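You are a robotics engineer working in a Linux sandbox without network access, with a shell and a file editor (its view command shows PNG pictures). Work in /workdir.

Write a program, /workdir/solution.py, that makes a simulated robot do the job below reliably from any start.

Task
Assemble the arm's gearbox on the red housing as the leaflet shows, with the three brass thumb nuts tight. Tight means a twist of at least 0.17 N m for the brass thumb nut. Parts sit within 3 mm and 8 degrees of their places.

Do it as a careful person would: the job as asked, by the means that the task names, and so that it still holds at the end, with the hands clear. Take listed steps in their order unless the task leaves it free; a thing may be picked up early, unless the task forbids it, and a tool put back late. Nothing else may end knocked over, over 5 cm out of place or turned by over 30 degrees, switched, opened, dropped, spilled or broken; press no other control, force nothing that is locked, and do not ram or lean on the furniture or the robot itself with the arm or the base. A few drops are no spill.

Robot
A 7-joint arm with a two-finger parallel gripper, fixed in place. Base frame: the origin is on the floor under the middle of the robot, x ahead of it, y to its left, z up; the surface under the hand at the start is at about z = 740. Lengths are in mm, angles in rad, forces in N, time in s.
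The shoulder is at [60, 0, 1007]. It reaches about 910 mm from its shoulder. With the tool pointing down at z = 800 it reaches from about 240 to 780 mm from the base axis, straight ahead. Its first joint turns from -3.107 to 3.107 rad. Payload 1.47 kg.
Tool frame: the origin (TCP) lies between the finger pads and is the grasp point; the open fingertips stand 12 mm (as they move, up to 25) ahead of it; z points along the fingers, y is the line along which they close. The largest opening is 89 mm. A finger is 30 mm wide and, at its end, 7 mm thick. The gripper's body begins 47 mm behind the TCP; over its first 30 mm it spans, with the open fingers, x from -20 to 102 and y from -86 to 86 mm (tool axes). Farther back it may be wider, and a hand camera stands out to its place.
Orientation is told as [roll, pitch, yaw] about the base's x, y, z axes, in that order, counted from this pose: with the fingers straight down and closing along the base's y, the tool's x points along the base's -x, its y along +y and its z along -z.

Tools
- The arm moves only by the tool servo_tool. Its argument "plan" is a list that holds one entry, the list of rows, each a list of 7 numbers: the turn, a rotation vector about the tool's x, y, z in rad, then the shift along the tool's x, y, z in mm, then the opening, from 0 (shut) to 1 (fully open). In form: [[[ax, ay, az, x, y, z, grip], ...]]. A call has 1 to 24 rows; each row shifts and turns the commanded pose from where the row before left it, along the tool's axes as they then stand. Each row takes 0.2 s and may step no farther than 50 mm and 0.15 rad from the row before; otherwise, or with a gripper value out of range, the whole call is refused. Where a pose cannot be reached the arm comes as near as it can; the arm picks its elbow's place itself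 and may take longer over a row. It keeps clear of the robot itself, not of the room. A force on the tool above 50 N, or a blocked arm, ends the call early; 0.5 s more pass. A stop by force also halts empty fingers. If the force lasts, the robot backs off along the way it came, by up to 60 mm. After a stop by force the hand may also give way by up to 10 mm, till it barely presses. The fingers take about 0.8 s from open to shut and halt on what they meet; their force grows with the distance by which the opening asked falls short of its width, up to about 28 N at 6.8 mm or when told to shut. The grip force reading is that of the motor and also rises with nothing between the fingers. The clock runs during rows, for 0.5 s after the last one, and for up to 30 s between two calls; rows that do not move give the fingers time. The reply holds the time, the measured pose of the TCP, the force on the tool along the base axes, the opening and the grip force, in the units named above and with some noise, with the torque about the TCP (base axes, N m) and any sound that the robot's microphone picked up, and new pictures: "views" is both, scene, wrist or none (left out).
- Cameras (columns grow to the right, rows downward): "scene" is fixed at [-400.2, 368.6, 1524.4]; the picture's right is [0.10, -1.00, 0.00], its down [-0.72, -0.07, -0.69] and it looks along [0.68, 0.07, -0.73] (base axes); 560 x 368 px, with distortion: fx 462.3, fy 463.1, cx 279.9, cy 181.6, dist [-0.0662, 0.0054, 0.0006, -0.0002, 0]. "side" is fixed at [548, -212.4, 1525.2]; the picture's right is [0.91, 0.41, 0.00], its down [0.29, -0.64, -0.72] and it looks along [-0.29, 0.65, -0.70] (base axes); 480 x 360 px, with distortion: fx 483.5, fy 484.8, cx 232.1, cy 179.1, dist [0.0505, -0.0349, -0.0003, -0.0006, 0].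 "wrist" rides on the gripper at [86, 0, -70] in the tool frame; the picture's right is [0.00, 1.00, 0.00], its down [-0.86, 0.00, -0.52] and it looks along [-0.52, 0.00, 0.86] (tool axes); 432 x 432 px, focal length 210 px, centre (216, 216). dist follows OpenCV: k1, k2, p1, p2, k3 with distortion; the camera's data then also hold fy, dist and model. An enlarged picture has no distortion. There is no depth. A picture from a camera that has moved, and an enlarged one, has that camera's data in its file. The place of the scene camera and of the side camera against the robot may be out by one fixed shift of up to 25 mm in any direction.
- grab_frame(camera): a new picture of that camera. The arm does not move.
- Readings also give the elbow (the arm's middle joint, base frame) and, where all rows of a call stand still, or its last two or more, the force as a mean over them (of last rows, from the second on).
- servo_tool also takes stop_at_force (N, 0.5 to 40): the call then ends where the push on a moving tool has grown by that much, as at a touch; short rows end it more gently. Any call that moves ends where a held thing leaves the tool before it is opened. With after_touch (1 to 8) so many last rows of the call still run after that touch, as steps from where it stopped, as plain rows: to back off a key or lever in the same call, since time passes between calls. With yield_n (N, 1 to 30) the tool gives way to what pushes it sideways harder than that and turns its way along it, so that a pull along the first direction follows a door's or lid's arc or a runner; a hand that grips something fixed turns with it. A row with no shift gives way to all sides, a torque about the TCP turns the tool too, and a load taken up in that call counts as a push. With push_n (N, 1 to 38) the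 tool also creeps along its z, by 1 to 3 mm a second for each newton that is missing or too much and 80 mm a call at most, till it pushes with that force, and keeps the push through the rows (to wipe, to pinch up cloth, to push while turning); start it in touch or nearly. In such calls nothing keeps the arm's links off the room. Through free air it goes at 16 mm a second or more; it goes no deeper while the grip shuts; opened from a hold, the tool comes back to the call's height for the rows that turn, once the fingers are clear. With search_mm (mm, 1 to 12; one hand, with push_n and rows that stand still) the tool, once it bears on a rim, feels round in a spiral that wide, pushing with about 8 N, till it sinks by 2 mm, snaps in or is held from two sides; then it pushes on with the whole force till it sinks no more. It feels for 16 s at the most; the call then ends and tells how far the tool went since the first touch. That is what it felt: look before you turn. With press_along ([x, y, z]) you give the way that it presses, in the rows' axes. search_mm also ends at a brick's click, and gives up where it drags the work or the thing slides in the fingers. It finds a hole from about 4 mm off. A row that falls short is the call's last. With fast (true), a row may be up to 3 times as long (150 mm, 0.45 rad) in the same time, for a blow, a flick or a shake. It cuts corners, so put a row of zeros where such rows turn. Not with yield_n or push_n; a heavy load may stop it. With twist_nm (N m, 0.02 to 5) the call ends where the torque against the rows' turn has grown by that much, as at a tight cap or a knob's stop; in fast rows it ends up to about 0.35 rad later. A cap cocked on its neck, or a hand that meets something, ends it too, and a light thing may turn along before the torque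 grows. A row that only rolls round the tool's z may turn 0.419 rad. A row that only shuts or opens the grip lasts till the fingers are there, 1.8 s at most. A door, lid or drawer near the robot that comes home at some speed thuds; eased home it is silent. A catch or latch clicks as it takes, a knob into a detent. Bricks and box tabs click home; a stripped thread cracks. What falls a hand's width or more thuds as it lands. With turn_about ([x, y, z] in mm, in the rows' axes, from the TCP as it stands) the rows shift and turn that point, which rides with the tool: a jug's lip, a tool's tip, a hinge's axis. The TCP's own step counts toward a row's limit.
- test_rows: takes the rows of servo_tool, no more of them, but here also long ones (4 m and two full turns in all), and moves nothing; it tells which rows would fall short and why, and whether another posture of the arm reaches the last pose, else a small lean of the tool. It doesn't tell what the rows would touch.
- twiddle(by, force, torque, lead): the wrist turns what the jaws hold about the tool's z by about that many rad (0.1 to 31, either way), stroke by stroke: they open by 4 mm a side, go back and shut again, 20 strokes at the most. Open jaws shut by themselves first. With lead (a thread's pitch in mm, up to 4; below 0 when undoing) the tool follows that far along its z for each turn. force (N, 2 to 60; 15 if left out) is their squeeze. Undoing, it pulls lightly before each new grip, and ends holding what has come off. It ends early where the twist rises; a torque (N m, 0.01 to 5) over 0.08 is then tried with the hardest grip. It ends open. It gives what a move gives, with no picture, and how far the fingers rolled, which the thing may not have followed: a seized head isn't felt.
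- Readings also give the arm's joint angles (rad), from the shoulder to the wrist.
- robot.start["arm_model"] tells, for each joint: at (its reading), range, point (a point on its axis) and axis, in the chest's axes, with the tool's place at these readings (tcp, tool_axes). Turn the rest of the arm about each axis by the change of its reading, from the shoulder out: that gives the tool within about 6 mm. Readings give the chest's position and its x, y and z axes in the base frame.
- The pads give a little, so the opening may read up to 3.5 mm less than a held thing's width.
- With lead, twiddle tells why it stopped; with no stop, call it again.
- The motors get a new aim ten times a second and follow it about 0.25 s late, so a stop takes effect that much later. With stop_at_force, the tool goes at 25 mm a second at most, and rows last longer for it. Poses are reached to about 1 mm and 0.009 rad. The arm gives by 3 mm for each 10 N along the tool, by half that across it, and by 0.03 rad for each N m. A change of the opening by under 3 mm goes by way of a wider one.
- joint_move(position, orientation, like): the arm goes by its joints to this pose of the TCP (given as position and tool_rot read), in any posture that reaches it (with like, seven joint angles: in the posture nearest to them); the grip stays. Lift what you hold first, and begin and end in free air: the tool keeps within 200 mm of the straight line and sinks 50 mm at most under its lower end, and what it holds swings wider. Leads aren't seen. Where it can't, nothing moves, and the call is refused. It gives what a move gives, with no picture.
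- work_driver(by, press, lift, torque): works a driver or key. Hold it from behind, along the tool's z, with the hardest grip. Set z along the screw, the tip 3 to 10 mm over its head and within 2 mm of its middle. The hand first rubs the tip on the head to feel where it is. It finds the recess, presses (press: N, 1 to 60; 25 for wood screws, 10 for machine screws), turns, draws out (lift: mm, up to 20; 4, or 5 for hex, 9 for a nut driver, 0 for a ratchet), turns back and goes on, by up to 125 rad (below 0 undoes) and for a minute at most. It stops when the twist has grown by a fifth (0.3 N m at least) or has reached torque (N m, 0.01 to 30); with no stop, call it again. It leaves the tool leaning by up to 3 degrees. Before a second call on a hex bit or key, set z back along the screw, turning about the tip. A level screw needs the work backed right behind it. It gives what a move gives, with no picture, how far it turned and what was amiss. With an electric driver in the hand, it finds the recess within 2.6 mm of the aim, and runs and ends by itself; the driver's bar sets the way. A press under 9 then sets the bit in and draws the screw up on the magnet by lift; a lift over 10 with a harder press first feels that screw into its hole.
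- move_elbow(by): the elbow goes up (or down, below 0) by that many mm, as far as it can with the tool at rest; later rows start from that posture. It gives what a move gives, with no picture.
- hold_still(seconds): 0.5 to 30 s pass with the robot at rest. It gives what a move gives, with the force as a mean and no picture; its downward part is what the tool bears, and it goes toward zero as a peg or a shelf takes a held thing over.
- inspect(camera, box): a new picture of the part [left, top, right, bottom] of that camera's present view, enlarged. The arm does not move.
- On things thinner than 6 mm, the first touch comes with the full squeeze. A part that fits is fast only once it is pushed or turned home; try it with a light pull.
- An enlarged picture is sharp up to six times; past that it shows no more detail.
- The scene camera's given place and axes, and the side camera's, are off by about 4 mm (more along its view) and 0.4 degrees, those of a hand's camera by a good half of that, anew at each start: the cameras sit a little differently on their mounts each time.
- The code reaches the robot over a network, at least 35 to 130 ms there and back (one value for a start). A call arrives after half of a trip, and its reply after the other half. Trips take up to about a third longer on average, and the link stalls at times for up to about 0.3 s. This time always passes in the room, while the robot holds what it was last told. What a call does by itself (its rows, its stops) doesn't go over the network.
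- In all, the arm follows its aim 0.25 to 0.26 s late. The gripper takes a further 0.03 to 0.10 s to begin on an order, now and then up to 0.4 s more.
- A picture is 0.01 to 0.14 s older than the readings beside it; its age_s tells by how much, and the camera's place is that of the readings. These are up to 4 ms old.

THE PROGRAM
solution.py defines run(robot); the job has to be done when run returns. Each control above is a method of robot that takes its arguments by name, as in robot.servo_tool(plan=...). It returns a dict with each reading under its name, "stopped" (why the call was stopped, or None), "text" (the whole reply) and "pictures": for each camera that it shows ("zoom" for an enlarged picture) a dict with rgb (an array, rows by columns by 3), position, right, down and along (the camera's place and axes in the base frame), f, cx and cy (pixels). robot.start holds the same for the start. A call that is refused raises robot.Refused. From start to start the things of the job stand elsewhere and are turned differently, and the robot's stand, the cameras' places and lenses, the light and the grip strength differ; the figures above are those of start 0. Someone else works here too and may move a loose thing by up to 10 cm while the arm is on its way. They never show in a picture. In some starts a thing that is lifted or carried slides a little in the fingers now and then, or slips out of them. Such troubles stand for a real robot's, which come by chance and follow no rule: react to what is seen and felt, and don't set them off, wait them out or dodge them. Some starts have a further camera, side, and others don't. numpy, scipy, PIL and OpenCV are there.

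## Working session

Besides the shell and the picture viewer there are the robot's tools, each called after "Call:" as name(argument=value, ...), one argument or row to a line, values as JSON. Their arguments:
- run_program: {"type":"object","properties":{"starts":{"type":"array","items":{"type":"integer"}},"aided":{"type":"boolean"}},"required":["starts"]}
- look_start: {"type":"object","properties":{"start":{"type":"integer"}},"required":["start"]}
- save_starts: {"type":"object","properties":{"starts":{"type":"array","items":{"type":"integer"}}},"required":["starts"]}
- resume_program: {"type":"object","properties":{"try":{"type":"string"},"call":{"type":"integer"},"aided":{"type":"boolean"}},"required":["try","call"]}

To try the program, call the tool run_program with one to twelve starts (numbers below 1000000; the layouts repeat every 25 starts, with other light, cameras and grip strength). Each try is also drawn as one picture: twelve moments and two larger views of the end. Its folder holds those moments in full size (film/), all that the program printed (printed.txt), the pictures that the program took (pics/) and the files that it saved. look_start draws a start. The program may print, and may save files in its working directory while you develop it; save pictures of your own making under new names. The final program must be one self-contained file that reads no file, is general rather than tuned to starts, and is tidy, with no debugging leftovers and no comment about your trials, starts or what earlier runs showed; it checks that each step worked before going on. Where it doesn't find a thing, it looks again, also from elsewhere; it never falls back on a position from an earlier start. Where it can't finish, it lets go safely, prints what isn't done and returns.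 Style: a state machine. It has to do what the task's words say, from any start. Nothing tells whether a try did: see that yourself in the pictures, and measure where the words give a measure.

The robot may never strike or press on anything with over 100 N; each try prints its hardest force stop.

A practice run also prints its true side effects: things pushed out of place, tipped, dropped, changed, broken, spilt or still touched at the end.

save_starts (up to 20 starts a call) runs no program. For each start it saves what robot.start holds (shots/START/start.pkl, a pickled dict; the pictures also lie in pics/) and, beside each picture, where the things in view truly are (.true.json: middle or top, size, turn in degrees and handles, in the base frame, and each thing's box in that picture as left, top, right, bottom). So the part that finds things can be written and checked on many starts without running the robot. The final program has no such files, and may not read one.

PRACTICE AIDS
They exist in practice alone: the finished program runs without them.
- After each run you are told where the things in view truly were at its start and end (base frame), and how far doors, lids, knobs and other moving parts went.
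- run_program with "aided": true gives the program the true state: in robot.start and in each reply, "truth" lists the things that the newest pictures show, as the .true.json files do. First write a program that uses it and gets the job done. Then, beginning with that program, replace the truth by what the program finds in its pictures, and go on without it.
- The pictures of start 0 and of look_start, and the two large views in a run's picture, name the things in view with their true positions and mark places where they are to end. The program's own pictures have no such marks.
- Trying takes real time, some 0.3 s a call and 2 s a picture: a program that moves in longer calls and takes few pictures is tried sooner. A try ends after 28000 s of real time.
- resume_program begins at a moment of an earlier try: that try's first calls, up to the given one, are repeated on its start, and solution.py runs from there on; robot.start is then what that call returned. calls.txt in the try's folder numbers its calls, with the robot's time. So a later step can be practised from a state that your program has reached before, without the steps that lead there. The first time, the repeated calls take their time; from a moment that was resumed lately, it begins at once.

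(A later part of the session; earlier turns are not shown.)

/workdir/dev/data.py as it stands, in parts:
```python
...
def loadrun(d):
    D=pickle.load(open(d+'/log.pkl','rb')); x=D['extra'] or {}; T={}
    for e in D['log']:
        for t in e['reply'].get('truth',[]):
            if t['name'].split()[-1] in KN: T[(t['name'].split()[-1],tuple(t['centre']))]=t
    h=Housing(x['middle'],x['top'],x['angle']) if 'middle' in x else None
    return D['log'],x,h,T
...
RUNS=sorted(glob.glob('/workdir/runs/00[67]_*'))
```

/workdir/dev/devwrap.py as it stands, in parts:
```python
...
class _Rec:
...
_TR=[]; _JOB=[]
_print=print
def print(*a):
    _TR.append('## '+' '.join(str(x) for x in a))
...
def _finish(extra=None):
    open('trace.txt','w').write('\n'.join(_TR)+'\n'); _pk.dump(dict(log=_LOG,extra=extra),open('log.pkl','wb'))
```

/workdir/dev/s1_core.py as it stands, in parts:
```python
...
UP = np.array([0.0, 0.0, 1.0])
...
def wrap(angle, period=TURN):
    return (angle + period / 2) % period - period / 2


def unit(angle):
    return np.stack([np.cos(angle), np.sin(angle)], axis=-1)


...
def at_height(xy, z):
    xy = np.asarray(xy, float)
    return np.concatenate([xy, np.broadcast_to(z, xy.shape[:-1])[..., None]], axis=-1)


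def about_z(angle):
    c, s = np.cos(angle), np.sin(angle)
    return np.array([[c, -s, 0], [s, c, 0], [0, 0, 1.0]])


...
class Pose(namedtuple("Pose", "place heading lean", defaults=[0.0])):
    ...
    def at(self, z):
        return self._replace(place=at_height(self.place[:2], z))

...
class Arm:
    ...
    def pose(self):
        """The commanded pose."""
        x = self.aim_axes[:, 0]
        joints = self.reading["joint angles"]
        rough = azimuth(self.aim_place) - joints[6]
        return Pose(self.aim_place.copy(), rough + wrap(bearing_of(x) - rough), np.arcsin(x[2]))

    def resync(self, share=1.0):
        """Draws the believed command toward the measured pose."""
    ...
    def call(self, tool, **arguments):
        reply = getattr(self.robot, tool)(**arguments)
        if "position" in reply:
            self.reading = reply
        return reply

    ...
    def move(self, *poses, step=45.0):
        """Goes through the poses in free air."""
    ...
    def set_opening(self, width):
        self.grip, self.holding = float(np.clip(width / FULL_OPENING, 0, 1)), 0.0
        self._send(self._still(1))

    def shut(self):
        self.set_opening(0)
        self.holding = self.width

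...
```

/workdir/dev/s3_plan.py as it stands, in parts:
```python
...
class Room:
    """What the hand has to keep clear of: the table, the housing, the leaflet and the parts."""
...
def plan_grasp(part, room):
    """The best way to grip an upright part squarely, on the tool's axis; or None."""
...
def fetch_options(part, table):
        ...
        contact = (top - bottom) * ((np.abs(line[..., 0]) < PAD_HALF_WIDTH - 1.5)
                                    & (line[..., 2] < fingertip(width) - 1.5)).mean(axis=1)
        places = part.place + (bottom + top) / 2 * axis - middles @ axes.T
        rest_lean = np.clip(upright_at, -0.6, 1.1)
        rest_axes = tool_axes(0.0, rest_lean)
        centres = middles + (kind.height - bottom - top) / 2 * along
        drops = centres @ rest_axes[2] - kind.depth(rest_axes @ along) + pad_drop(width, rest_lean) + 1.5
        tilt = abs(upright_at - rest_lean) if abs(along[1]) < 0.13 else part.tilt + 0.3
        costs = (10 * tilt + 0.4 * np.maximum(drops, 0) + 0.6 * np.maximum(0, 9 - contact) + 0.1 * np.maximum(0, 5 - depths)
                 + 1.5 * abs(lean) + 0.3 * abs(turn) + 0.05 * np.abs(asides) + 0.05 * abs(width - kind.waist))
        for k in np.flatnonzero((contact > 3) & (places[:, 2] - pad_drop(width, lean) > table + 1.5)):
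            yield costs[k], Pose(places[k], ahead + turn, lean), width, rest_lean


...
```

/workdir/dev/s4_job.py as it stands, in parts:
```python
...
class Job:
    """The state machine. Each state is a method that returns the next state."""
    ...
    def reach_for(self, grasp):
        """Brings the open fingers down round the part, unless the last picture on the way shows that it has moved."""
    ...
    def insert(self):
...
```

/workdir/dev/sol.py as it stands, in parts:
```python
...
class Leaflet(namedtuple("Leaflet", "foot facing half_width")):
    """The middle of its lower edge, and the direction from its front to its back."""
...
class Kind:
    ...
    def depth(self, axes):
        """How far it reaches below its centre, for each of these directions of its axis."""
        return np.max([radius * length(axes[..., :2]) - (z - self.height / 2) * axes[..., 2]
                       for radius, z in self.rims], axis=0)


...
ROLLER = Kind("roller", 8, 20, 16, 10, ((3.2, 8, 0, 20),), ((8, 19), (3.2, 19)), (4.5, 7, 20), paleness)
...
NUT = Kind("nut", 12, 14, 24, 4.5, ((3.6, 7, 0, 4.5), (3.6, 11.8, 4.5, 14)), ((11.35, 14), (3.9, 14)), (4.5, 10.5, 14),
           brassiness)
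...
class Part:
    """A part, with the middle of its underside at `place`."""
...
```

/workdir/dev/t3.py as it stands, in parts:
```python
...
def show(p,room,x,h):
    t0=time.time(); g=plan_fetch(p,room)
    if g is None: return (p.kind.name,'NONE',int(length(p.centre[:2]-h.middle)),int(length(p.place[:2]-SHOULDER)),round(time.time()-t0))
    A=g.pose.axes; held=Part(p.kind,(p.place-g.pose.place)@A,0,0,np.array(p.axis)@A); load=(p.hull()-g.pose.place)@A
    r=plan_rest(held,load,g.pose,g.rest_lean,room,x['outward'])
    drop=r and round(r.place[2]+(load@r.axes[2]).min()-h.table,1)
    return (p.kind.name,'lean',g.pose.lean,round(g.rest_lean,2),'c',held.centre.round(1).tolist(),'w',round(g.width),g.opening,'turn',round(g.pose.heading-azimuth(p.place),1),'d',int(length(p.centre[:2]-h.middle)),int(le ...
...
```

```bash
cd /workdir/dev && cat devwrap.py d2.py build.py tr.sh data.py t3.py; ls; ls ../runs | tail -20
```

```text
# ================= development only
import pickle as _pk, traceback as _tb, time as _tm
_LOG=[]
class _Rec:
    def __init__(s,robot): s._r=robot; s.start=robot.start; s.Refused=robot.Refused; s.last=robot.start; s.n=0; s.tag=''
    def __getattr__(s,name):
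        f=getattr(s._r,name)
        def g(**k):
            s.n+=1
            r=f(**k)
            if 'position' in r: s.last=r
            if 'truth' in r: s.truth=r['truth']
            e=dict(n=s.n,name=name,tag=s.tag,args=k,reply={a:b for a,b in r.items()},state={a:b for a,b in s.last.items() if a not in('pictures','truth','arm_model')})
            if r.get('pictures'):
                e['reply']['pictures']={c:{**p,'rgb':cv2.imencode('.png',p['rgb'])[1]} for c,p in r['pictures'].items()}
                if _JOB: e['mount']=_JOB[0].mount.copy()
            _LOG.append(e)
            if 'position' in r:
                o={a:b for a,b in k.items() if a!='plan'}
                extra=[l for l in r['text'].split('\n') if not l.startswith(('time_s','position','tool_rot','wrist_force','torque:','grip_width','finger_force','joint angles','elbow','chest','joints allow'))]
                _TR.append(f"{s.n} {r['time_s']} {name[:5]} {len(k['plan'][0]) if 'plan' in k else ''} {o or ''} p{r['position']} r{r['tool_rot']} F{r['wrist_force']} T{r['torque']} w{r['grip_width']}/{r['finger_force']} j3={r['joint angles'][2]} j7={r['joint angles'][6]} {' | '.join(extra)}")
            else: _TR.append(f"{s.n} {name} {k} {s.tag}")
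            return r
        return g
_TR=[]; _JOB=[]
_print=print
def print(*a):
    _TR.append('## '+' '.join(str(x) for x in a))
np.set_printoptions(precision=2,suppress=True,linewidth=200)
def _finish(extra=None):
    open('trace.txt','w').write('\n'.join(_TR)+'\n'); _pk.dump(dict(log=_LOG,extra=extra),open('log.pkl','wb'))
def _snapshots(job,rec,kind):
    arm=job.arm; rec.tag='snap'
    rec.grab_frame(camera='scene'); seen=list(rec.truth)
    job.snap(); seen+=rec.truth
    known=[p.place[:2] for p in job.loose+job.fitted if p.kind is kind]
    c=[t for t in seen if t['name'].split()[-1]==kind.name and (t['tilt']>3 or all(length(k-t['centre'][:2])>4 for k in known))]
    _print('lost',[(t['centre'],t['tilt'],round(float(length(job.housing.middle-t['centre'][:2])))) for t in c[:1]])
    if not c or c[0]['centre'][2]<700: return
    p=np.array(c[0]['centre']); rec.tag='fallen '+kind.name
    for turn,back in ((0,0),(0,80),(1.8,80),(-1.8,80)):
        h=azimuth(p)+turn; pose=camera_at(at_height(p[:2]+back*unit(h),max(p[2]+165,job.housing.top+160)),h)
        if pose.reach_margin()>0: job.travel(pose); job.snap(p,kind.radius+25)
def run(robot):
    rec=_Rec(robot); job=Job(rec); _JOB.append(job); ex={}
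    state=job.find_housing
    try:
        while state:
            last=rec.tag
            rec.tag=state.__name__+' '+(job.step.kind.name if len(job.fitted)<len(STEPS) else '')
            _TR.append('==== '+rec.tag)
            if state.__name__=='tighten' and _FAST: state=job.release
            if state.__name__=='look_for_lost': _print('slip',last,'up',round(job.arm.place[2]-job.housing.table),'dist',length(job.arm.place[:2]-job.housing.middle).round())
            state=job.advance(state)
    except Exception as e:
        print(rec.tag,_tb.format_exc()[-600:]); _print('FAIL',rec.tag,repr(e))
        if 'lost' in repr(e): _snapshots(job,rec,job.step.kind)
    finally:
        h=job.housing; ex.update(middle=h.middle,top=h.top,angle=h.angle,mount=job.mount,outward=job.outward,flat=job.flat,leaflet=tuple(job.leaflet),
            loose=[(p.kind.name,p.place,p.turn) for p in job.loose],fitted=[(p.kind.name,p.place,p.turn) for p in job.fitted])
        _finish(ex)
_FAST=True
import sys
parts=['s1_core.py','s2_vision.py','s2b_parts.py','s2c_fallen.py','s3_plan.py','s4_job.py']
import os
src=''.join(open('/workdir/dev/'+p).read() for p in parts if os.path.exists('/workdir/dev/'+p))
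open('/workdir/dev/sol.py','w').write(src)
if len(sys.argv)>1: src+=open('/workdir/dev/devwrap.py').read()+open('/workdir/dev/'+sys.argv[1]).read()
open('/workdir/solution.py','w').write(src)
compile(src,'s','exec')
#!/bin/bash
# tr.sh RUN : short view of a trace
grep '^##' /workdir/runs/$1*/trace.txt | sed 's/Grasp(pose=Pose(place=array.*lean=/lean=/; s/np.float64//g; s/stopped in row.*: it sank.*/sank/; s/^## //' | cut -c1-${2:-130}
import pickle,glob,sys,numpy as np,cv2
sys.path.insert(0,'/workdir')
from mont import mont
from sol import *
from lib0 import Rof
np.set_printoptions(precision=2,suppress=True,linewidth=200)
KN=('cam','bearing','disc','roller','flange','cover','nut')
def mkview(e):
    p=dict(list(e['reply']['pictures'].values())[0]); p['rgb']=cv2.imdecode(p['rgb'],1)
    v=View(p,np.array(e['state']['position']),Rof(e['state']['tool_rot'])).mounted(e['mount']); v.e=e; return v
def loadrun(d):
    D=pickle.load(open(d+'/log.pkl','rb')); x=D['extra'] or {}; T={}
    for e in D['log']:
        for t in e['reply'].get('truth',[]):
            if t['name'].split()[-1] in KN: T[(t['name'].split()[-1],tuple(t['centre']))]=t
    h=Housing(x['middle'],x['top'],x['angle']) if 'middle' in x else None
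    return D['log'],x,h,T
def views(log,pred): return [mkview(e) for e in log if e['reply'].get('pictures') and pred(e['tag'])]
def bgr(v): return np.nan_to_num(v.image if hasattr(v,'image') else v).astype('u1')[...,::-1].copy()
RUNS=sorted(glob.glob('/workdir/runs/00[67]_*'))
from data import *
import time
K={k.name:k for k in KINDS}
def show(p,room,x,h):
    t0=time.time(); g=plan_fetch(p,room)
    if g is None: return (p.kind.name,'NONE',int(length(p.centre[:2]-h.middle)),int(length(p.place[:2]-SHOULDER)),round(time.time()-t0))
    A=g.pose.axes; held=Part(p.kind,(p.place-g.pose.place)@A,0,0,np.array(p.axis)@A); load=(p.hull()-g.pose.place)@A
    r=plan_rest(held,load,g.pose,g.rest_lean,room,x['outward'])
    drop=r and round(r.place[2]+(load@r.axes[2]).min()-h.table,1)
    return (p.kind.name,'lean',g.pose.lean,round(g.rest_lean,2),'c',held.centre.round(1).tolist(),'w',round(g.width),g.opening,'turn',round(g.pose.heading-azimuth(p.place),1),'d',int(length(p.centre[:2]-h.middle)),int(length(p.place[:2]-SHOULDER)),'drop',drop,'tilt',r and round(np.arccos(min(1,(r.axes@held.axis)[2])),2),round(time.time()-t0))
if __name__=='__main__':
 for d in RUNS:
  log,x,h,T=loadrun(d); P=[Part(K[k],at_height(c[:2],h.table),np.radians(t['yaw']-30)) for (k,c),t in T.items()]
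  L=[t for e in log for t in e['reply'].get('truth',[]) if t['name']=='leaflet'][0]; f=np.radians(L['yaw']+90)
  leaf=Leaflet(at_height(L['centre'][:2]-96.5*unit(f),740),f,210)
  for p in P:
    if p.kind is COVER:
      v=views(log,lambda t:t=='look cover')[0]; q=find_part(v,COVER,p.place,12); p.place,p.turn=q.place,q.turn
  job=Job.__new__(Job); job.housing=h; job.fitted=[]; job.flat=x['flat']; job.todo=list(STEPS)
  for kind in KINDS:
    for p in [p for p in P if p.kind is kind]:
      P.remove(p); room=Room(h,leaf,P+job.fitted)
      if plan_grasp(p,room) is None: print(d[-2:],*show(p,room,x,h))
      job.fitted.append(job.seat_of(job.todo.pop(0)))
 room=Room(h,leaf,[]); c=at_height(h.middle+[-60,200],h.table)
 for k,tilt in ((ROLLER,90),(NUT,180),(NUT,90),(NUT,42),(CAM,90),(BEARING,90),(FLANGE,126),(DISC,180)):
    a=np.array([np.sin(np.radians(tilt)),0,np.cos(np.radians(tilt))])@about_z(0.7); print(tilt,*show(Part(k,c+k.depth(a)*UP-a*k.height/2,0,1,a),room,x,h))
an1.py
an2.py
an3.py
an4.py
an5.py
an6.py
an7.py
build.py
cal_cam.npy
cal_mix.npy
cal_tool.npy
d1.py
d2.py
data.py
devwrap.py
e1.py
e2.py
e3.py
kin.py
lib0.py
s1_core.py
s2_vision.py
s2b_old.txt
s2b_parts.py
s2c_fallen.py
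s3_old.txt
s3_plan.py
s4_job.py
s4_old.txt
sol.py
t1.py
t2.py
t3.py
t4.py
t5.py
t6.py
t7.py
tr.sh
v1.py
v10.py
v11.py
v2.py
v3.py
v4.py
v5.py
v6.py
v7.py
v8.py
v9.py
vis0.py
007_start33
007_start34
007_start36
008_start31
009_start25
009_start26
009_start29
009_start30
010_start25
010_start26
010_start29
010_start30
011_start27
011_start28
011_start31
011_start32
011_start33
011_start34
011_start35
011_start36
```

View /workdir/start0/pics/000_scene.png

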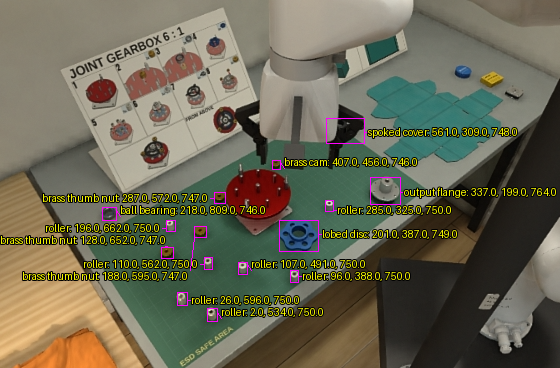

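```bash
cd /workdir/dev && python3 - <<'E'
s=open('s3_plan.py').read()
s=s.replace("costs = (10 * tilt + 0.4 * np.maximum(drops, 0)","costs = (10 * tilt + 15 * (tilt > 1.85) + 0.4 * np.maximum(drops, 0)")
open('s3_plan.py','w').write(s)
E
cat > d2.py <<'E'
def _drive(robot,hook=None,after=None):
    rec=_Rec(robot); job=Job(rec); _JOB.append(job); ex={}
    orig=job.advance
    def advance(state):
        rec.tag=state.__name__+' '+(job.part.kind.name if job.part else '')
        _TR.append('==== '+rec.tag); n=len(_TR)
        if hook: state=hook(job,rec,state) or state
        nxt=orig(state)
        if nxt==job.recover: _print(state.__name__,_TR[-1][3:60])
        if state==job.examine and _TR[-1].startswith('## examine') and len(_TR)>n: _print('ex',_TR[-1].split(']',1)[1])
        return nxt
    job.advance=advance
    try:
        job.run()
        if job.todo: _print([l for l in _TR if 'Not done' in l][0][:90])
        elif after: after(job,rec)
    except Exception as e:
        print(rec.tag,_tb.format_exc()[-900:]); _print('FAIL',rec.tag,_tb.format_exc()[-300:])
    finally:
        h=job.housing; ex.update(middle=h.middle,top=h.top,angle=h.angle,mount=job.mount,outward=job.outward,flat=job.flat,leaflet=tuple(job.leaflet),
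            loose=[(p.kind.name,p.place,p.turn) for p in job.loose],fitted=[(p.kind.name,p.place,p.turn) for p in job.fitted])
        _finish(ex)
def _torque_test(job,rec):
    arm=job.arm; rec.tag='torque'
    for k,sign in ((0,1),(1,1),(2,1),(0,-1)):
        job.part=Part(NUT,job.fitted[-3+k].place); g=plan_grasp(job.part,Room(job.housing,job.leaflet,job.fitted[:-3]))
        job.reach_for(g); arm.shut(); arm.call('hold_still',seconds=1); t0=arm.reading['torque'][2]; r0=arm.reading['tool_rot'][2]; out=[]
        for i in range(8):
            r=arm.call('servo_tool',plan=[[[0,0,sign*0.012,0,0,0,0.0]]+[[0,0,0,0,0,0,0.0]]*3])
            out.append((round(float(wrap(r['tool_rot'][2]-r0)),3),round(r['torque'][2]-t0,2)))
            if sign>0 and abs(out[-1][1])>0.22: break
        _print('torque',k,sign,out); arm.resync(); arm.set_opening(34); arm.move(arm.pose._replace(lean=0.0).at(job.floor+5))
def run(robot): _drive(robot,None,_torque_test)
E
python3 build.py d2.py && python3 - <<'E'
import sys; sys.path.insert(0,'/workdir/dev')
from t3 import *
log,x,h,T=loadrun(RUNS[0]); leaf=Leaflet(at_height(h.middle+190*unit(x['outward']),740),x['outward'],210)
room=Room(h,leaf,[]); c=at_height(h.middle+[-60,200],h.table)
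for k,tilt in ((ROLLER,90),(NUT,180),(NUT,90),(NUT,42)):
    a=np.array([np.sin(np.radians(tilt)),0,np.cos(np.radians(tilt))])@about_z(0.7); print(tilt,*show(Part(k,c+k.depth(a)*UP-a*k.height/2,0,1,a),room,x,h))
E
```

```text
90 roller lean -0.15 1.1 c [-6.0, 0.0, 22.0] w 16 29 turn 1.2 d 208 699 drop 0.0 tilt 2.8 1
180 nut lean 0.8 -0.6 c [-10.4, -0.0, 22.4] w 24 37 turn 0.0 d 208 695 drop 5.4 tilt 1.74 6
90 nut lean -0.35 1.1 c [-8.1, -0.1, 22.8] w 24 37 turn -2.0 d 208 698 drop 1.2 tilt 0.14 1
42 nut lean 0.0 0.73 c [-10.5, -0.1, 21.7] w 24 37 turn -2.0 d 208 697 drop 0.0 tilt 0.04 1
```

Call:
run_program(
  starts=[50,51,52,53,54,55,56,57],
)

```text
start 50: the program ran to its end; ended at 1093 s after 399 calls; force stops 0; side effects: none; picture: runs/012_start50/film.png
truly, at the start (base frame, mm): brass cam middle [407.0, 456.0, 746.0], turned 179.0 degrees; ball bearing middle [218.0, 809.0, 746.0], turned -153.0 degrees; lobed disc middle [201.0, 387.0, 749.0], turned -58.0 degrees; roller middle [285.0, 325.0, 750.0], turned 87.0 degrees; roller middle [110.0, 562.0, 750.0], turned -140.0 degrees; roller middle [2.0, 534.0, 750.0], turned 69.0 degrees; roller middle [107.0, 491.0, 750.0], turned 129.0 degrees; roller middle [96.0, 388.0, 750.0], turned 36.0 degrees; roller middle [196.0, 662.0, 750.0], turned -154.0 degrees; roller middle [26.0, 596.0, 750.0], turned -93.0 degrees; output flange middle [337.0, 199.0, 764.0], turned -99.0 degrees; spoked cover middle [561.0, 309.0, 748.0], turned 66.0 degrees; brass thumb nut middle [287.0, 572.0, 747.0], turned 126.0 degrees; brass thumb nut middle [128.0, 652.0, 747.0], turned -21.0 degrees; brass thumb nut middle [188.0, 595.0, 747.0], turned 5.0 degrees
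truly, at the end (base frame, mm): brass cam middle [269.0, 477.0, 804.0], turned -45.0 degrees; ball bearing middle [270.0, 477.0, 804.0], turned -118.0 degrees; lobed disc middle [270.0, 477.0, 807.0], turned -104.0 degrees; roller middle [300.0, 447.0, 808.0], turned 88.0 degrees; roller middle [252.0, 523.0, 808.0], turned -153.0 degrees; roller middle [228.0, 455.0, 808.0], turned 28.0 degrees; roller middle [313.0, 484.0, 808.0], turned 79.0 degrees; roller middle [224.0, 494.0, 808.0], turned -51.0 degrees; roller middle [292.0, 518.0, 808.0], turned 140.0 degrees; roller middle [262.0, 434.0, 808.0], turned -64.0 degrees; output flange middle [267.0, 480.0, 824.0], turned -104.0 degrees; spoked cover middle [260.0, 482.0, 829.0], turned 75.0 degrees; brass thumb nut middle [310.0, 523.0, 833.0], turned 91.0 degrees; brass thumb nut middle [283.0, 420.0, 833.0], turned -74.0 degrees; brass thumb nut middle [208.0, 495.0, 833.0], turned -19.0 degrees; leaflet middle [496.0, 720.0, 873.0], turned -44.0 degrees
truly, parts that move: teal mailer left inner wall turns from 90 (shut) to 0 (open) degrees: -0 at the start, -0 to -0 on the way, -0 at the end; teal mailer left lid wing turns from 90 (shut) to 0 (open) degrees: 0 at the start, 0 to 0 on the way, 0 at the end
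locate bearing: it is not where it was
ex  [393.37 367.5  744.81] [-0.01  0.    1.  ] 1.91
torque 0 1 [(-0.001, 0.07), (-0.019, 0.13), (-0.031, 0.1), (-0.043, 0.06), (-0.055, 0.05), (-0.068, 0.1), (-0.082, 0.11), (-0.092, 0.22)]
torque 1 1 [(-0.005, 0.04), (-0.019, 0.11), (-0.026, 0.1), (-0.04, 0.09), (-0.05, 0.1), (-0.064, 0.1), (-0.079, 0.11), (-0.087, 0.01)]
torque 2 1 [(-0.005, 0.11), (-0.019, 0.09), (-0.029, 0.1), (-0.045, 0.05), (-0.05, 0.1), (-0.066, 0.14), (-0.078, 0.1), (-0.087, 0.05)]
torque 0 -1 [(0.011, -0.15), (0.018, -0.14), (0.028, -0.13), (0.046, -0.15), (0.052, -0.15), (0.065, -0.25), (0.079, -0.28), (0.091, -0.23)]

start 51: the program ran to its end; ended at 1137 s after 413 calls; force stops 0; side effects: none; picture: runs/012_start51/film.png
truly, at the start (base frame, mm): brass cam middle [527.0, 94.0, 746.0], turned -106.0 degrees; ball bearing middle [503.0, 168.0, 746.0], turned -97.0 degrees; lobed disc middle [534.0, -128.0, 749.0], turned 85.0 degrees; roller middle [480.0, 216.0, 750.0], turned 68.0 degrees; roller middle [685.0, 28.0, 750.0], turned 34.0 degrees; roller middle [402.0, -41.0, 750.0], turned 155.0 degrees; roller middle [652.0, 66.0, 750.0], turned 161.0 degrees; roller middle [630.0, 255.0, 750.0], turned 97.0 degrees; roller middle [510.0, 55.0, 750.0], turned -101.0 degrees; roller middle [710.0, 90.0, 750.0], turned -151.0 degrees; output flange middle [434.0, -233.0, 764.0], turned 166.0 degrees; spoked cover middle [683.0, -171.0, 748.0], turned -176.0 degrees; brass thumb nut middle [496.0, -10.0, 747.0], turned 11.0 degrees; brass thumb nut middle [571.0, 275.0, 747.0], turned 18.0 degrees; brass thumb nut middle [604.0, 209.0, 747.0], turned 76.0 degrees; folded club t-shirt middle [438.0, 513.0, 771.0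], turned -89.0 degrees
truly, at the end (base frame, mm): brass cam middle [578.0, -3.0, 804.0], turned -96.0 degrees; ball bearing middle [578.0, -3.0, 804.0], turned -82.0 degrees; lobed disc middle [579.0, -2.0, 807.0], turned 90.0 degrees; roller middle [533.0, 10.0, 808.0], turned 43.0 degrees; roller middle [578.0, -46.0, 808.0], turned -77.0 degrees; roller middle [558.0, 42.0, 808.0], turned 115.0 degrees; roller middle [614.0, -28.0, 808.0], turned 104.0 degrees; roller middle [542.0, -29.0, 808.0], turned 21.0 degrees; roller middle [598.0, 42.0, 808.0], turned -65.0 degrees; roller middle [623.0, 11.0, 808.0], turned 97.0 degrees; output flange middle [579.0, 0.0, 824.0], turned -150.0 degrees; spoked cover middle [574.0, -7.0, 829.0], turned 150.0 degrees; brass thumb nut middle [639.0, 0.0, 833.0], turned 5.0 degrees; brass thumb nut middle [548.0, -53.0, 833.0], turned -45.0 degrees; brass thumb nut middle [547.0, 53.0, 833.0], turned 34.0 degrees; leaflet middle [885.0, -32.0, 873.0], turned -91.0 degrees
truly, parts that move: teal mailer left inner wall turns from 90 (shut) to 0 (open) degrees: -0 at the start, -0 to -0 on the way, -0 at the end
check_hold roller: it has slid in the fingers
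torque 0 1 [(-0.014, -0.01), (-0.019, 0.05), (-0.032, 0.02), (-0.049, 0.01), (-0.058, -0.08), (-0.07, -0.02), (-0.084, 0.01), (-0.093, -0.06)]
torque 1 1 [(-0.013, 0.13), (-0.025, 0.13), (-0.038, 0.1), (-0.05, 0.04), (-0.063, 0.16), (-0.069, 0.17), (-0.081, 0.1), (-0.091, 0.06)]
torque 2 1 [(-0.013, 0.12), (-0.027, 0.08), (-0.032, 0.03), (-0.047, 0.07), (-0.06, -0.09), (-0.076, -0.04), (-0.082, 0.02), (-0.095, 0.0)]
torque 0 -1 [(0.007, -0.07), (0.023, -0.11), (0.031, -0.12), (0.049, -0.1), (0.057, -0.25), (0.066, -0.11), (0.08, -0.14), (0.092, -0.21)]

start 52: the program ran to its end; ended at 1203 s after 443 calls; force stops 0; side effects: none; picture: runs/012_start52/film.png
truly, at the start (base frame, mm): brass cam middle [180.0, 380.0, 746.0], turned 99.0 degrees; ball bearing middle [40.0, 539.0, 746.0], turned 149.0 degrees; lobed disc middle [312.0, 364.0, 749.0], turned 123.0 degrees; roller middle [103.0, 643.0, 750.0], turned -66.0 degrees; roller middle [258.0, 420.0, 750.0], turned 139.0 degrees; roller middle [119.0, 561.0, 750.0], turned -103.0 degrees; roller middle [218.0, 681.0, 750.0], turned 42.0 degrees; roller middle [89.0, 745.0, 750.0], turned 74.0 degrees; roller middle [-34.0, 625.0, 750.0], turned -73.0 degrees; roller middle [136.0, 494.0, 750.0], turned -150.0 degrees; output flange middle [364.0, 203.0, 764.0], turned 110.0 degrees; spoked cover middle [517.0, 413.0, 748.0], turned 132.0 degrees; brass thumb nut middle [227.0, 455.0, 747.0], turned -165.0 degrees; brass thumb nut middle [450.0, 491.0, 747.0], turned -15.0 degrees; brass thumb nut middle [181.0, 770.0, 747.0], turned 105.0 degrees
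truly, at the end (base frame, mm): brass cam middle [305.0, 512.0, 804.0], turned -52.0 degrees; ball bearing middle [305.0, 513.0, 804.0], turned 121.0 degrees; lobed disc middle [305.0, 513.0, 807.0], turned 135.0 degrees; roller middle [259.0, 530.0, 808.0], turned -155.0 degrees; roller middle [335.0, 482.0, 808.0], turned -180.0 degrees; roller middle [287.0, 558.0, 808.0], turned -178.0 degrees; roller middle [348.0, 520.0, 808.0], turned -8.0 degrees; roller middle [264.0, 490.0, 808.0], turned 45.0 degrees; roller middle [298.0, 469.0, 808.0], turned -48.0 degrees; roller middle [327.0, 554.0, 808.0], turned 145.0 degrees; output flange middle [303.0, 515.0, 824.0], turned 135.0 degrees; spoked cover middle [305.0, 507.0, 829.0], turned -165.0 degrees; brass thumb nut middle [244.0, 531.0, 833.0], turned 23.0 degrees; brass thumb nut middle [346.0, 558.0, 833.0], turned 18.0 degrees; brass thumb nut middle [318.0, 456.0, 833.0], turned 56.0 degrees; leaflet middle [429.0, 744.0, 873.0], turned -43.0 degrees
truly, parts that move: teal mailer left inner wall turns from 90 (shut) to 0 (open) degrees: -0 at the start, -0 to -0 on the way, -0 at the end
locate roller: it is not where it was
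ex  [305.08 581.5  747.49] [0.69 0.72 0.05] 0.13
ex  [336.52 717.86 749.34] [0.65 0.72 0.25] 0.41
locate roller: it is not where it was
ex  [130.67 622.57 749.6 ] [-0.   -0.02  1.  ] 1.94
check_hold cover: it has slid in the fingers
torque 0 1 [(-0.007, -0.01), (-0.022, 0.05), (-0.037, -0.02), (-0.043, 0.06), (-0.059, 0.04), (-0.07, -0.04), (-0.082, 0.01), (-0.096, 0.02)]
torque 1 1 [(-0.005, 0.1), (-0.021, 0.05), (-0.031, 0.04), (-0.045, -0.01), (-0.052, 0.03), (-0.071, 0.1), (-0.079, 0.07), (-0.094, 0.02)]
torque 2 1 [(-0.009, 0.08), (-0.018, 0.01), (-0.037, 0.07), (-0.044, 0.08), (-0.058, 0.12), (-0.069, 0.12), (-0.083, 0.14), (-0.093, -0.01)]
torque 0 -1 [(0.01, -0.07), (0.022, -0.01), (0.033, 0.0), (0.045, -0.04), (0.059, -0.06), (0.073, 0.0), (0.082, -0.08), (0.099, -0.03)]

start 53: the program ran to its end; ended at 650 s after 298 calls; force stops 0; side effects: none; picture: runs/012_start53/film.png
truly, at the start (base frame, mm): brass cam middle [140.0, 685.0, 746.0], turned 9.0 degrees; ball bearing middle [194.0, 344.0, 746.0], turned 117.0 degrees; lobed disc middle [347.0, 307.0, 749.0], turned -42.0 degrees; roller middle [271.0, 343.0, 750.0], turned -166.0 degrees; roller middle [257.0, 623.0, 750.0], turned -145.0 degrees; roller middle [202.0, 529.0, 750.0], turned 151.0 degrees; roller middle [425.0, 431.0, 750.0], turned 115.0 degrees; roller middle [107.0, 597.0, 750.0], turned -107.0 degrees; roller middle [369.0, 689.0, 750.0], turned -1.0 degrees; roller middle [122.0, 528.0, 750.0], turned 29.0 degrees; output flange middle [452.0, 141.0, 764.0], turned -134.0 degrees; spoked cover middle [519.0, 353.0, 748.0], turned 143.0 degrees; brass thumb nut middle [262.0, 686.0, 747.0], turned 117.0 degrees; brass thumb nut middle [23.0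, 626.0, 747.0], turned 40.0 degrees; brass thumb nut middle [173.0, 786.0, 747.0], turned -46.0 degrees; folded club t-shirt middle [-123.0, 743.0, 771.0], turned -44.0 degrees
truly, at the end (base frame, mm): brass cam middle [340.0, 477.0, 804.0], turned -45.0 degrees; ball bearing middle [194.0, 344.0, 746.0], turned 117.0 degrees; lobed disc middle [347.0, 307.0, 749.0], turned -42.0 degrees; roller middle [271.0, 343.0, 750.0], turned -166.0 degrees; roller middle [257.0, 623.0, 750.0], turned -145.0 degrees; roller middle [202.0, 529.0, 750.0], turned 151.0 degrees; roller middle [425.0, 431.0, 750.0], turned 115.0 degrees; roller middle [107.0, 597.0, 750.0], turned -107.0 degrees; roller middle [369.0, 689.0, 750.0], turned -1.0 degrees; roller middle [122.0, 528.0, 750.0], turned 29.0 degrees; output flange middle [452.0, 141.0, 764.0], turned -134.0 degrees; spoked cover middle [519.0, 353.0, 748.0], turned 143.0 degrees; brass thumb nut middle [262.0, 686.0, 747.0], turned 117.0 degrees; brass thumb nut middle [23.0, 626.0, 747.0], turned 40.0 degrees; brass thumb nut middle [173.0, 786.0, 747.0], turned -46.0 degrees; leaflet middle [576.0, 708.0, 873.0], turned -52.0 degrees
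truly, parts that move: teal mailer left inner wall turns from 90 (shut) to 0 (open) degrees: -0 at the start, -0 to -0 on the way, -0 at the end; teal mailer left lid wing turns from 90 (shut) to 0 (open) degrees: 0 at the start, 0 to 0 on the way, 0 at the end; teal mailer left back ear turns from 90 (shut) to 0 (open) degrees: 0 at the start, 0 to 0 on the way, 0 at the end
carry cam: it slipped out of the fingers
ex  [184.29 634.38 746.21] [-0.01 -0.    1.  ] 1.6
ex  [423.29 432.8  750.3 ] [0.36 0.07 0.93] -0.03
ex  [340.02 476.6  802.68] [-0.    0.18  0.98] 0.23
ex  [ 94.8  388.66 754.16] [0.7  0.71 0.06] 0.02
ex  [247.03 236.07 758.75] [-0.68 -0.67  0.31] 0.23
ex  [540.48 606.14 757.24] [-0.8  -0.61  0.01] 0.25
ex  [368.62 692.65 752.76] [-0.37 -0.48  0.8 ] -0.03
ex  [406.82 645.76 754.18] [-0.71 -0.7   0.05] 0.13
ex  [259.99 621.6  747.79] [-0.1   0.15  0.98] -0.04
ex  [352.89 172.3  754.29] [0.71 0.7  0.06] -0.03
ex  [342.25 409.68 766.67] [-0.1   0.97  0.2 ] 0.34
ex  [585.91 552.1  755.47] [0.76 0.61 0.22] 0.23
ex  [642.52 496.61 754.16] [ 0.59 -0.81  0.02] 0.46
ex  [ 42.13 455.09 759.6 ] [-0.65 -0.65  0.39] 0.03
ex  [141.64 341.87 754.37] [0.71 0.71 0.05] 0.1
ex  [480.75 687.39 755.3 ] [0.78 0.6  0.2 ] 0.45
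ex  [278.95 767.71 755.25] [0.69 0.68 0.24] 0.23
ex  [590.43 258.29 754.29] [-0.7   0.71  0.04] 0.0
ex  [456.   140.92 754.04] [-0.06 -0.07  1.  ] 0.41
ex  [568.85 464.89 755.51] [0.71 0.7  0.07] 0.14
ex  [-52.81 603.91 754.05] [-0.75  0.66  0.06] 0.32
ex  [ 34.17 463.74 760.42] [-0.64 -0.65  0.39] 0.02
ex  [ 27.39 676.48 759.27] [-0.67  0.68  0.3 ] 0.33
ex  [262.84 688.82 745.05] [0.01 0.01 1.  ] 0.47
## Not done, as the bearing was not found: bearing, disc, roller, roller, roller, roller,

start 54: the program ran to its end; ended at 1236 s after 466 calls; force stops 0; side effects: none; picture: runs/012_start54/film.png
truly, at the start (base frame, mm): brass cam middle [145.0, 445.0, 746.0], turned -61.0 degrees; ball bearing middle [318.0, 389.0, 746.0], turned 8.0 degrees; lobed disc middle [194.0, 297.0, 749.0], turned 100.0 degrees; roller middle [348.0, 330.0, 750.0], turned 19.0 degrees; roller middle [111.0, 569.0, 750.0], turned -145.0 degrees; roller middle [102.0, 484.0, 750.0], turned 145.0 degrees; roller middle [283.0, 615.0, 750.0], turned -93.0 degrees; roller middle [175.0, 476.0, 750.0], turned -142.0 degrees; roller middle [229.0, 757.0, 750.0], turned -173.0 degrees; roller middle [90.0, 436.0, 750.0], turned -152.0 degrees; output flange middle [468.0, 269.0, 764.0], turned 140.0 degrees; spoked cover middle [434.0, 453.0, 748.0], turned -94.0 degrees; brass thumb nut middle [91.0, 655.0, 747.0], turned 37.0 degrees; brass thumb nut middle [226.0, 556.0, 747.0], turned 137.0 degrees; brass thumb nut middle [319.0, 553.0, 747.0], turned -65.0 degrees
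truly, at the end (base frame, mm): brass cam middle [270.0, 477.0, 804.0], turned -45.0 degrees; ball bearing middle [270.0, 478.0, 804.0], turned 116.0 degrees; lobed disc middle [270.0, 478.0, 807.0], turned 135.0 degrees; roller middle [300.0, 447.0, 808.0], turned 87.0 degrees; roller middle [252.0, 523.0, 808.0], turned -151.0 degrees; roller middle [224.0, 495.0, 808.0], turned 57.0 degrees; roller middle [313.0, 485.0, 808.0], turned -137.0 degrees; roller middle [292.0, 519.0, 808.0], turned 108.0 degrees; roller middle [262.0, 433.0, 808.0], turned -128.0 degrees; roller middle [228.0, 455.0, 808.0], turned -177.0 degrees; output flange middle [268.0, 479.0, 824.0], turned 135.0 degrees; spoked cover middle [273.0, 486.0, 829.0], turned -45.0 degrees; brass thumb nut middle [147.0, 597.0, 751.0], turned 97.0 degrees; brass thumb nut middle [208.0, 495.0, 833.0], turned 117.0 degrees; brass thumb nut middle [310.0, 523.0, 833.0], turned -78.0 degrees; leaflet middle [466.0, 739.0, 873.0], turned -39.0 degrees
truly, parts that move: teal mailer left inner wall turns from 90 (shut) to 0 (open) degrees: -0 at the start, -0 to -0 on the way, -0 at the end
check_hold roller: it has slid in the fingers
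carry nut: it slipped out of the fingers
ex  [151.89 582.59 746.44] [ 0.03  0.01 -1.  ] 2.5
ex  [147.87 597.69 752.97] [ 0.15  0.03 -0.99] 0.65
ex  [-26.4  425.95 753.03] [0.96 0.27 0.  ] 0.33
examine nut: the hand ended 129 mm from its aim
ex  [147.74 597.22 752.96] [ 0.15  0.02 -0.99] 0.7
ex  [412.19 678.74 753.46] [-0.8   0.59  0.06] 0.65
examine nut: the hand ended 133 mm from its aim
ex  [147.74 597.15 752.81] [ 0.11  0.03 -0.99] 0.67
ex  [316.1  743.35 754.08] [0.62 0.73 0.28] 1.42
## Not done, as the hand cannot get at the nut: nut

start 55: the program ran to its end; ended at 1090 s after 380 calls; force stops 0; side effects: none; picture: runs/012_start55/film.png
truly, at the start (base frame, mm): brass cam middle [528.0, 618.0, 746.0], turned -120.0 degrees; ball bearing middle [352.0, 764.0, 746.0], turned 115.0 degrees; lobed disc middle [358.0, 389.0, 749.0], turned -81.0 degrees; roller middle [596.0, 411.0, 750.0], turned 39.0 degrees; roller middle [275.0, 557.0, 750.0], turned -78.0 degrees; roller middle [266.0, 673.0, 750.0], turned -33.0 degrees; roller middle [560.0, 463.0, 750.0], turned -174.0 degrees; roller middle [388.0, 637.0, 750.0], turned 121.0 degrees; roller middle [288.0, 437.0, 750.0], turned -151.0 degrees; roller middle [365.0, 558.0, 750.0], turned -44.0 degrees; output flange middle [561.0, 264.0, 764.0], turned 48.0 degrees; spoked cover middle [675.0, 345.0, 748.0], turned -47.0 degrees; brass thumb nut middle [186.0, 574.0, 747.0], turned 131.0 degrees; brass thumb nut middle [235.0, 753.0, 747.0], turned 93.0 degrees; brass thumb nut middle [434.0, 748.0, 747.0], turned -57.0 degrees; folded club t-shirt middle [-17.0, 779.0, 771.0], turned -44.0 degrees
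truly, at the end (base frame, mm): brass cam middle [446.0, 513.0, 804.0], turned -45.0 degrees; ball bearing middle [446.0, 513.0, 804.0], turned 132.0 degrees; lobed disc middle [446.0, 513.0, 807.0], turned -166.0 degrees; roller middle [405.0, 490.0, 808.0], turned 56.0 degrees; roller middle [429.0, 558.0, 808.0], turned -67.0 degrees; roller middle [439.0, 469.0, 808.0], turned -115.0 degrees; roller middle [477.0, 483.0, 808.0], turned -77.0 degrees; roller middle [468.0, 554.0, 808.0], turned 71.0 degrees; roller middle [400.0, 530.0, 808.0], turned 144.0 degrees; roller middle [490.0, 520.0, 808.0], turned -160.0 degrees; output flange middle [444.0, 515.0, 824.0], turned 74.0 degrees; spoked cover middle [450.0, 521.0, 829.0], turned -45.0 degrees; brass thumb nut middle [385.0, 531.0, 833.0], turned 88.0 degrees; brass thumb nut middle [460.0, 456.0, 833.0], turned 44.0 degrees; brass thumb nut middle [487.0, 558.0, 833.0], turned -157.0 degrees; leaflet middle [706.0, 709.0, 873.0], turned -53.0 degrees
truly, parts that move: teal mailer left inner wall turns from 90 (shut) to 0 (open) degrees: -0 at the start, -0 to -0 on the way, -0 at the end
locate bearing: it is not where it was
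ex  [462.38 327.86 745.03] [0. 0. 1.] 1.7
FAIL torque 'hold_still',seconds=1); t0=arm.reading['torque'][2]; r0=arm.reading['tool_rot'][2]; out=[]
    ~~~~~~~~~~~~~^^^
  File "solution.py", line 1390, in reach_for
    if abs(arm.width - grasp.opening) > 3:
                       ^^^^^^^^^^^^^
AttributeError: 'NoneType' object has no attribute 'opening'

start 56: the program ran to its end; ended at 1145 s after 417 calls; force stops 0; side effects: none; picture: runs/012_start56/film.png
truly, at the start (base frame, mm): brass cam middle [520.0, 522.0, 746.0], turned -114.0 degrees; ball bearing middle [472.0, 350.0, 746.0], turned 104.0 degrees; lobed disc middle [499.0, 66.0, 749.0], turned -26.0 degrees; roller middle [366.0, 281.0, 750.0], turned 119.0 degrees; roller middle [324.0, 323.0, 750.0], turned 114.0 degrees; roller middle [563.0, 258.0, 750.0], turned 105.0 degrees; roller middle [331.0, 364.0, 750.0], turned 180.0 degrees; roller middle [381.0, 195.0, 750.0], turned 34.0 degrees; roller middle [393.0, 238.0, 750.0], turned 16.0 degrees; roller middle [396.0, 504.0, 750.0], turned 95.0 degrees; output flange middle [320.0, -74.0, 764.0], turned -16.0 degrees; spoked cover middle [555.0, -126.0, 748.0], turned 78.0 degrees; brass thumb nut middle [389.0, 451.0, 747.0], turned 38.0 degrees; brass thumb nut middle [306.0, 513.0, 747.0], turned -87.0 degrees; brass thumb nut middle [573.0, 390.0, 747.0], turned -141.0 degrees; folded club t-shirt middle [338.0, 713.0, 771.0], turned -89.0 degrees
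truly, at the end (base frame, mm): brass cam middle [477.0, 197.0, 804.0], turned -95.0 degrees; ball bearing middle [478.0, 198.0, 804.0], turned 89.0 degrees; lobed disc middle [477.0, 198.0, 807.0], turned 33.0 degrees; roller middle [498.0, 242.0, 808.0], turned 129.0 degrees; roller middle [458.0, 242.0, 808.0], turned 35.0 degrees; roller middle [514.0, 171.0, 808.0], turned 69.0 degrees; roller middle [433.0, 210.0, 808.0], turned 137.0 degrees; roller middle [478.0, 154.0, 808.0], turned 90.0 degrees; roller middle [523.0, 210.0, 808.0], turned 15.0 degrees; roller middle [442.0, 171.0, 808.0], turned 119.0 degrees; output flange middle [478.0, 200.0, 824.0], turned 34.0 degrees; spoked cover middle [475.0, 193.0, 829.0], turned 150.0 degrees; brass thumb nut middle [447.0, 253.0, 833.0], turned -14.0 degrees; brass thumb nut middle [447.0, 147.0, 833.0], turned -161.0 degrees; brass thumb nut middle [539.0, 200.0, 833.0], turned 172.0 degrees; leaflet middle [761.0, 251.0, 873.0], turned -90.0 degrees
truly, parts that move: teal mailer left inner wall turns from 90 (shut) to 0 (open) degrees: -0 at the start, -0 to -0 on the way, -0 at the end; teal mailer left lid wing turns from 90 (shut) to 0 (open) degrees: 0 at the start, 0 to 0 on the way, 0 at the end
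locate cam: it is not where it was
ex  [462.4  525.08 746.57] [-0.03 -0.01  1.  ] 1.68
carry cam: it slipped out of the fingers
ex  [478.04 219.08 804.73] [-0.02  0.02  1.  ] 1.67
torque 0 1 [(-0.011, 0.01), (-0.027, 0.0), (-0.039, -0.05), (-0.049, 0.01), (-0.061, -0.05), (-0.074, 0.0), (-0.086, -0.08), (-0.097, -0.04)]
torque 1 1 [(-0.006, 0.08), (-0.014, 0.13), (-0.03, 0.2), (-0.037, 0.17), (-0.054, 0.05), (-0.065, 0.11), (-0.074, 0.12), (-0.093, 0.1)]
torque 2 1 [(-0.008, 0.13), (-0.023, 0.11), (-0.03, 0.15), (-0.047, 0.06), (-0.057, 0.16), (-0.073, 0.0), (-0.08, 0.06), (-0.096, 0.05)]
torque 0 -1 [(0.011, -0.1), (0.026, -0.11), (0.032, -0.17), (0.046, -0.11), (0.062, -0.21), (0.069, -0.06), (0.083, -0.07), (0.101, 0.02)]

start 57: the program ran to its end; ended at 1460 s after 569 calls; force stops 0; side effects: none; picture: runs/012_start57/film.png
truly, at the start (base frame, mm): brass cam middle [340.0, 333.0, 746.0], turned 154.0 degrees; ball bearing middle [396.0, 574.0, 746.0], turned -17.0 degrees; lobed disc middle [262.0, 543.0, 749.0], turned -172.0 degrees; roller middle [285.0, 303.0, 750.0], turned -106.0 degrees; roller middle [462.0, 383.0, 750.0], turned -164.0 degrees; roller middle [304.0, 233.0, 750.0], turned -72.0 degrees; roller middle [194.0, 725.0, 750.0], turned -46.0 degrees; roller middle [280.0, 413.0, 750.0], turned 37.0 degrees; roller middle [136.0, 496.0, 750.0], turned 60.0 degrees; roller middle [98.0, 577.0, 750.0], turned 159.0 degrees; output flange middle [422.0, 235.0, 764.0], turned 153.0 degrees; spoked cover middle [585.0, 337.0, 748.0], turned 127.0 degrees; brass thumb nut middle [408.0, 394.0, 747.0], turned -29.0 degrees; brass thumb nut middle [255.0, 740.0, 747.0], turned 178.0 degrees; brass thumb nut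 middle [166.0, 570.0, 747.0], turned 68.0 degrees; teal mailer left inner wall middle [548.0, 143.0, 741.0], turned to -0.0 degrees (shut 90.0, open 0.0)
truly, at the end (base frame, mm): brass cam middle [340.0, 477.0, 804.0], turned -46.0 degrees; lobed disc middle [340.0, 477.0, 807.0], turned -164.0 degrees; roller middle [323.0, 523.0, 808.0], turned 6.0 degrees; roller middle [371.0, 447.0, 808.0], turned -147.0 degrees; roller middle [299.0, 455.0, 808.0], turned -58.0 degrees; roller middle [333.0, 434.0, 808.0], turned 28.0 degrees; roller middle [383.0, 485.0, 808.0], turned 10.0 degrees; roller middle [362.0, 519.0, 808.0], turned -7.0 degrees; roller middle [295.0, 495.0, 808.0], turned -177.0 degrees; output flange middle [338.0, 480.0, 824.0], turned -163.0 degrees; spoked cover middle [341.0, 472.0, 829.0], turned -165.0 degrees; brass thumb nut middle [381.0, 523.0, 833.0], turned 11.0 degrees; brass thumb nut middle [354.0, 420.0, 833.0], turned 142.0 degrees; brass thumb nut middle [279.0, 495.0, 833.0], turned 27.0 degrees; leaflet middle [538.0, 747.0, 873.0], turned -52.0 degrees; teal mailer left inner wall middle [548.0, 143.0, 741.0], turned to -0.0 degrees (shut 90.0, open 0.0)
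truly, parts that move: teal mailer left inner wall turns from 90 (shut) to 0 (open) degrees: -0 at the start, -0 to -0 on the way, -0 at the end; teal mailer left lid wing turns from 90 (shut) to 0 (open) degrees: 0 at the start, 0 to 0 on the way, 0 at the end
carry roller: it slipped out of the fingers
ex  [295.92 375.22 748.04] [-0.25 -0.97  0.01] 1.81
ex  [296.15 360.08 748.81] [ 0.01 -0.01  1.  ] 1.8
carry roller: it slipped out of the fingers
ex  [184.21 550.19 747.42] [-0.93 -0.37  0.03] 1.71
ex  [205.28 513.02 748.29] [-0.95 -0.31  0.  ] 1.69
ex  [173.27 489.64 749.03] [-0.01 -0.03  1.  ] 1.93
locate roller: it is not where it was
ex  [190.12 584.23 749.15] [-0.   -0.03  1.  ] 1.84
torque 0 1 [(-0.014, 0.12), (-0.02, 0.09), (-0.034, 0.12), (-0.05, 0.09), (-0.056, 0.11), (-0.071, 0.1), (-0.084, 0.11), (-0.098, 0.05)]
torque 1 1 [(-0.007, 0.1), (-0.022, 0.05), (-0.033, 0.08), (-0.042, -0.03), (-0.056, 0.01), (-0.07, -0.02), (-0.083, -0.02), (-0.097, -0.05)]
torque 2 1 [(-0.006, 0.15), (-0.023, 0.21), (-0.031, 0.13), (-0.044, 0.03), (-0.053, 0.13), (-0.069, 0.1), (-0.079, 0.18), (-0.093, 0.04)]
torque 0 -1 [(0.009, -0.06), (0.016, -0.13), (0.033, -0.05), (0.04, -0.03), (0.05, -0.03), (0.065, -0.01), (0.08, -0.09), (0.089, 0.0)]
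```

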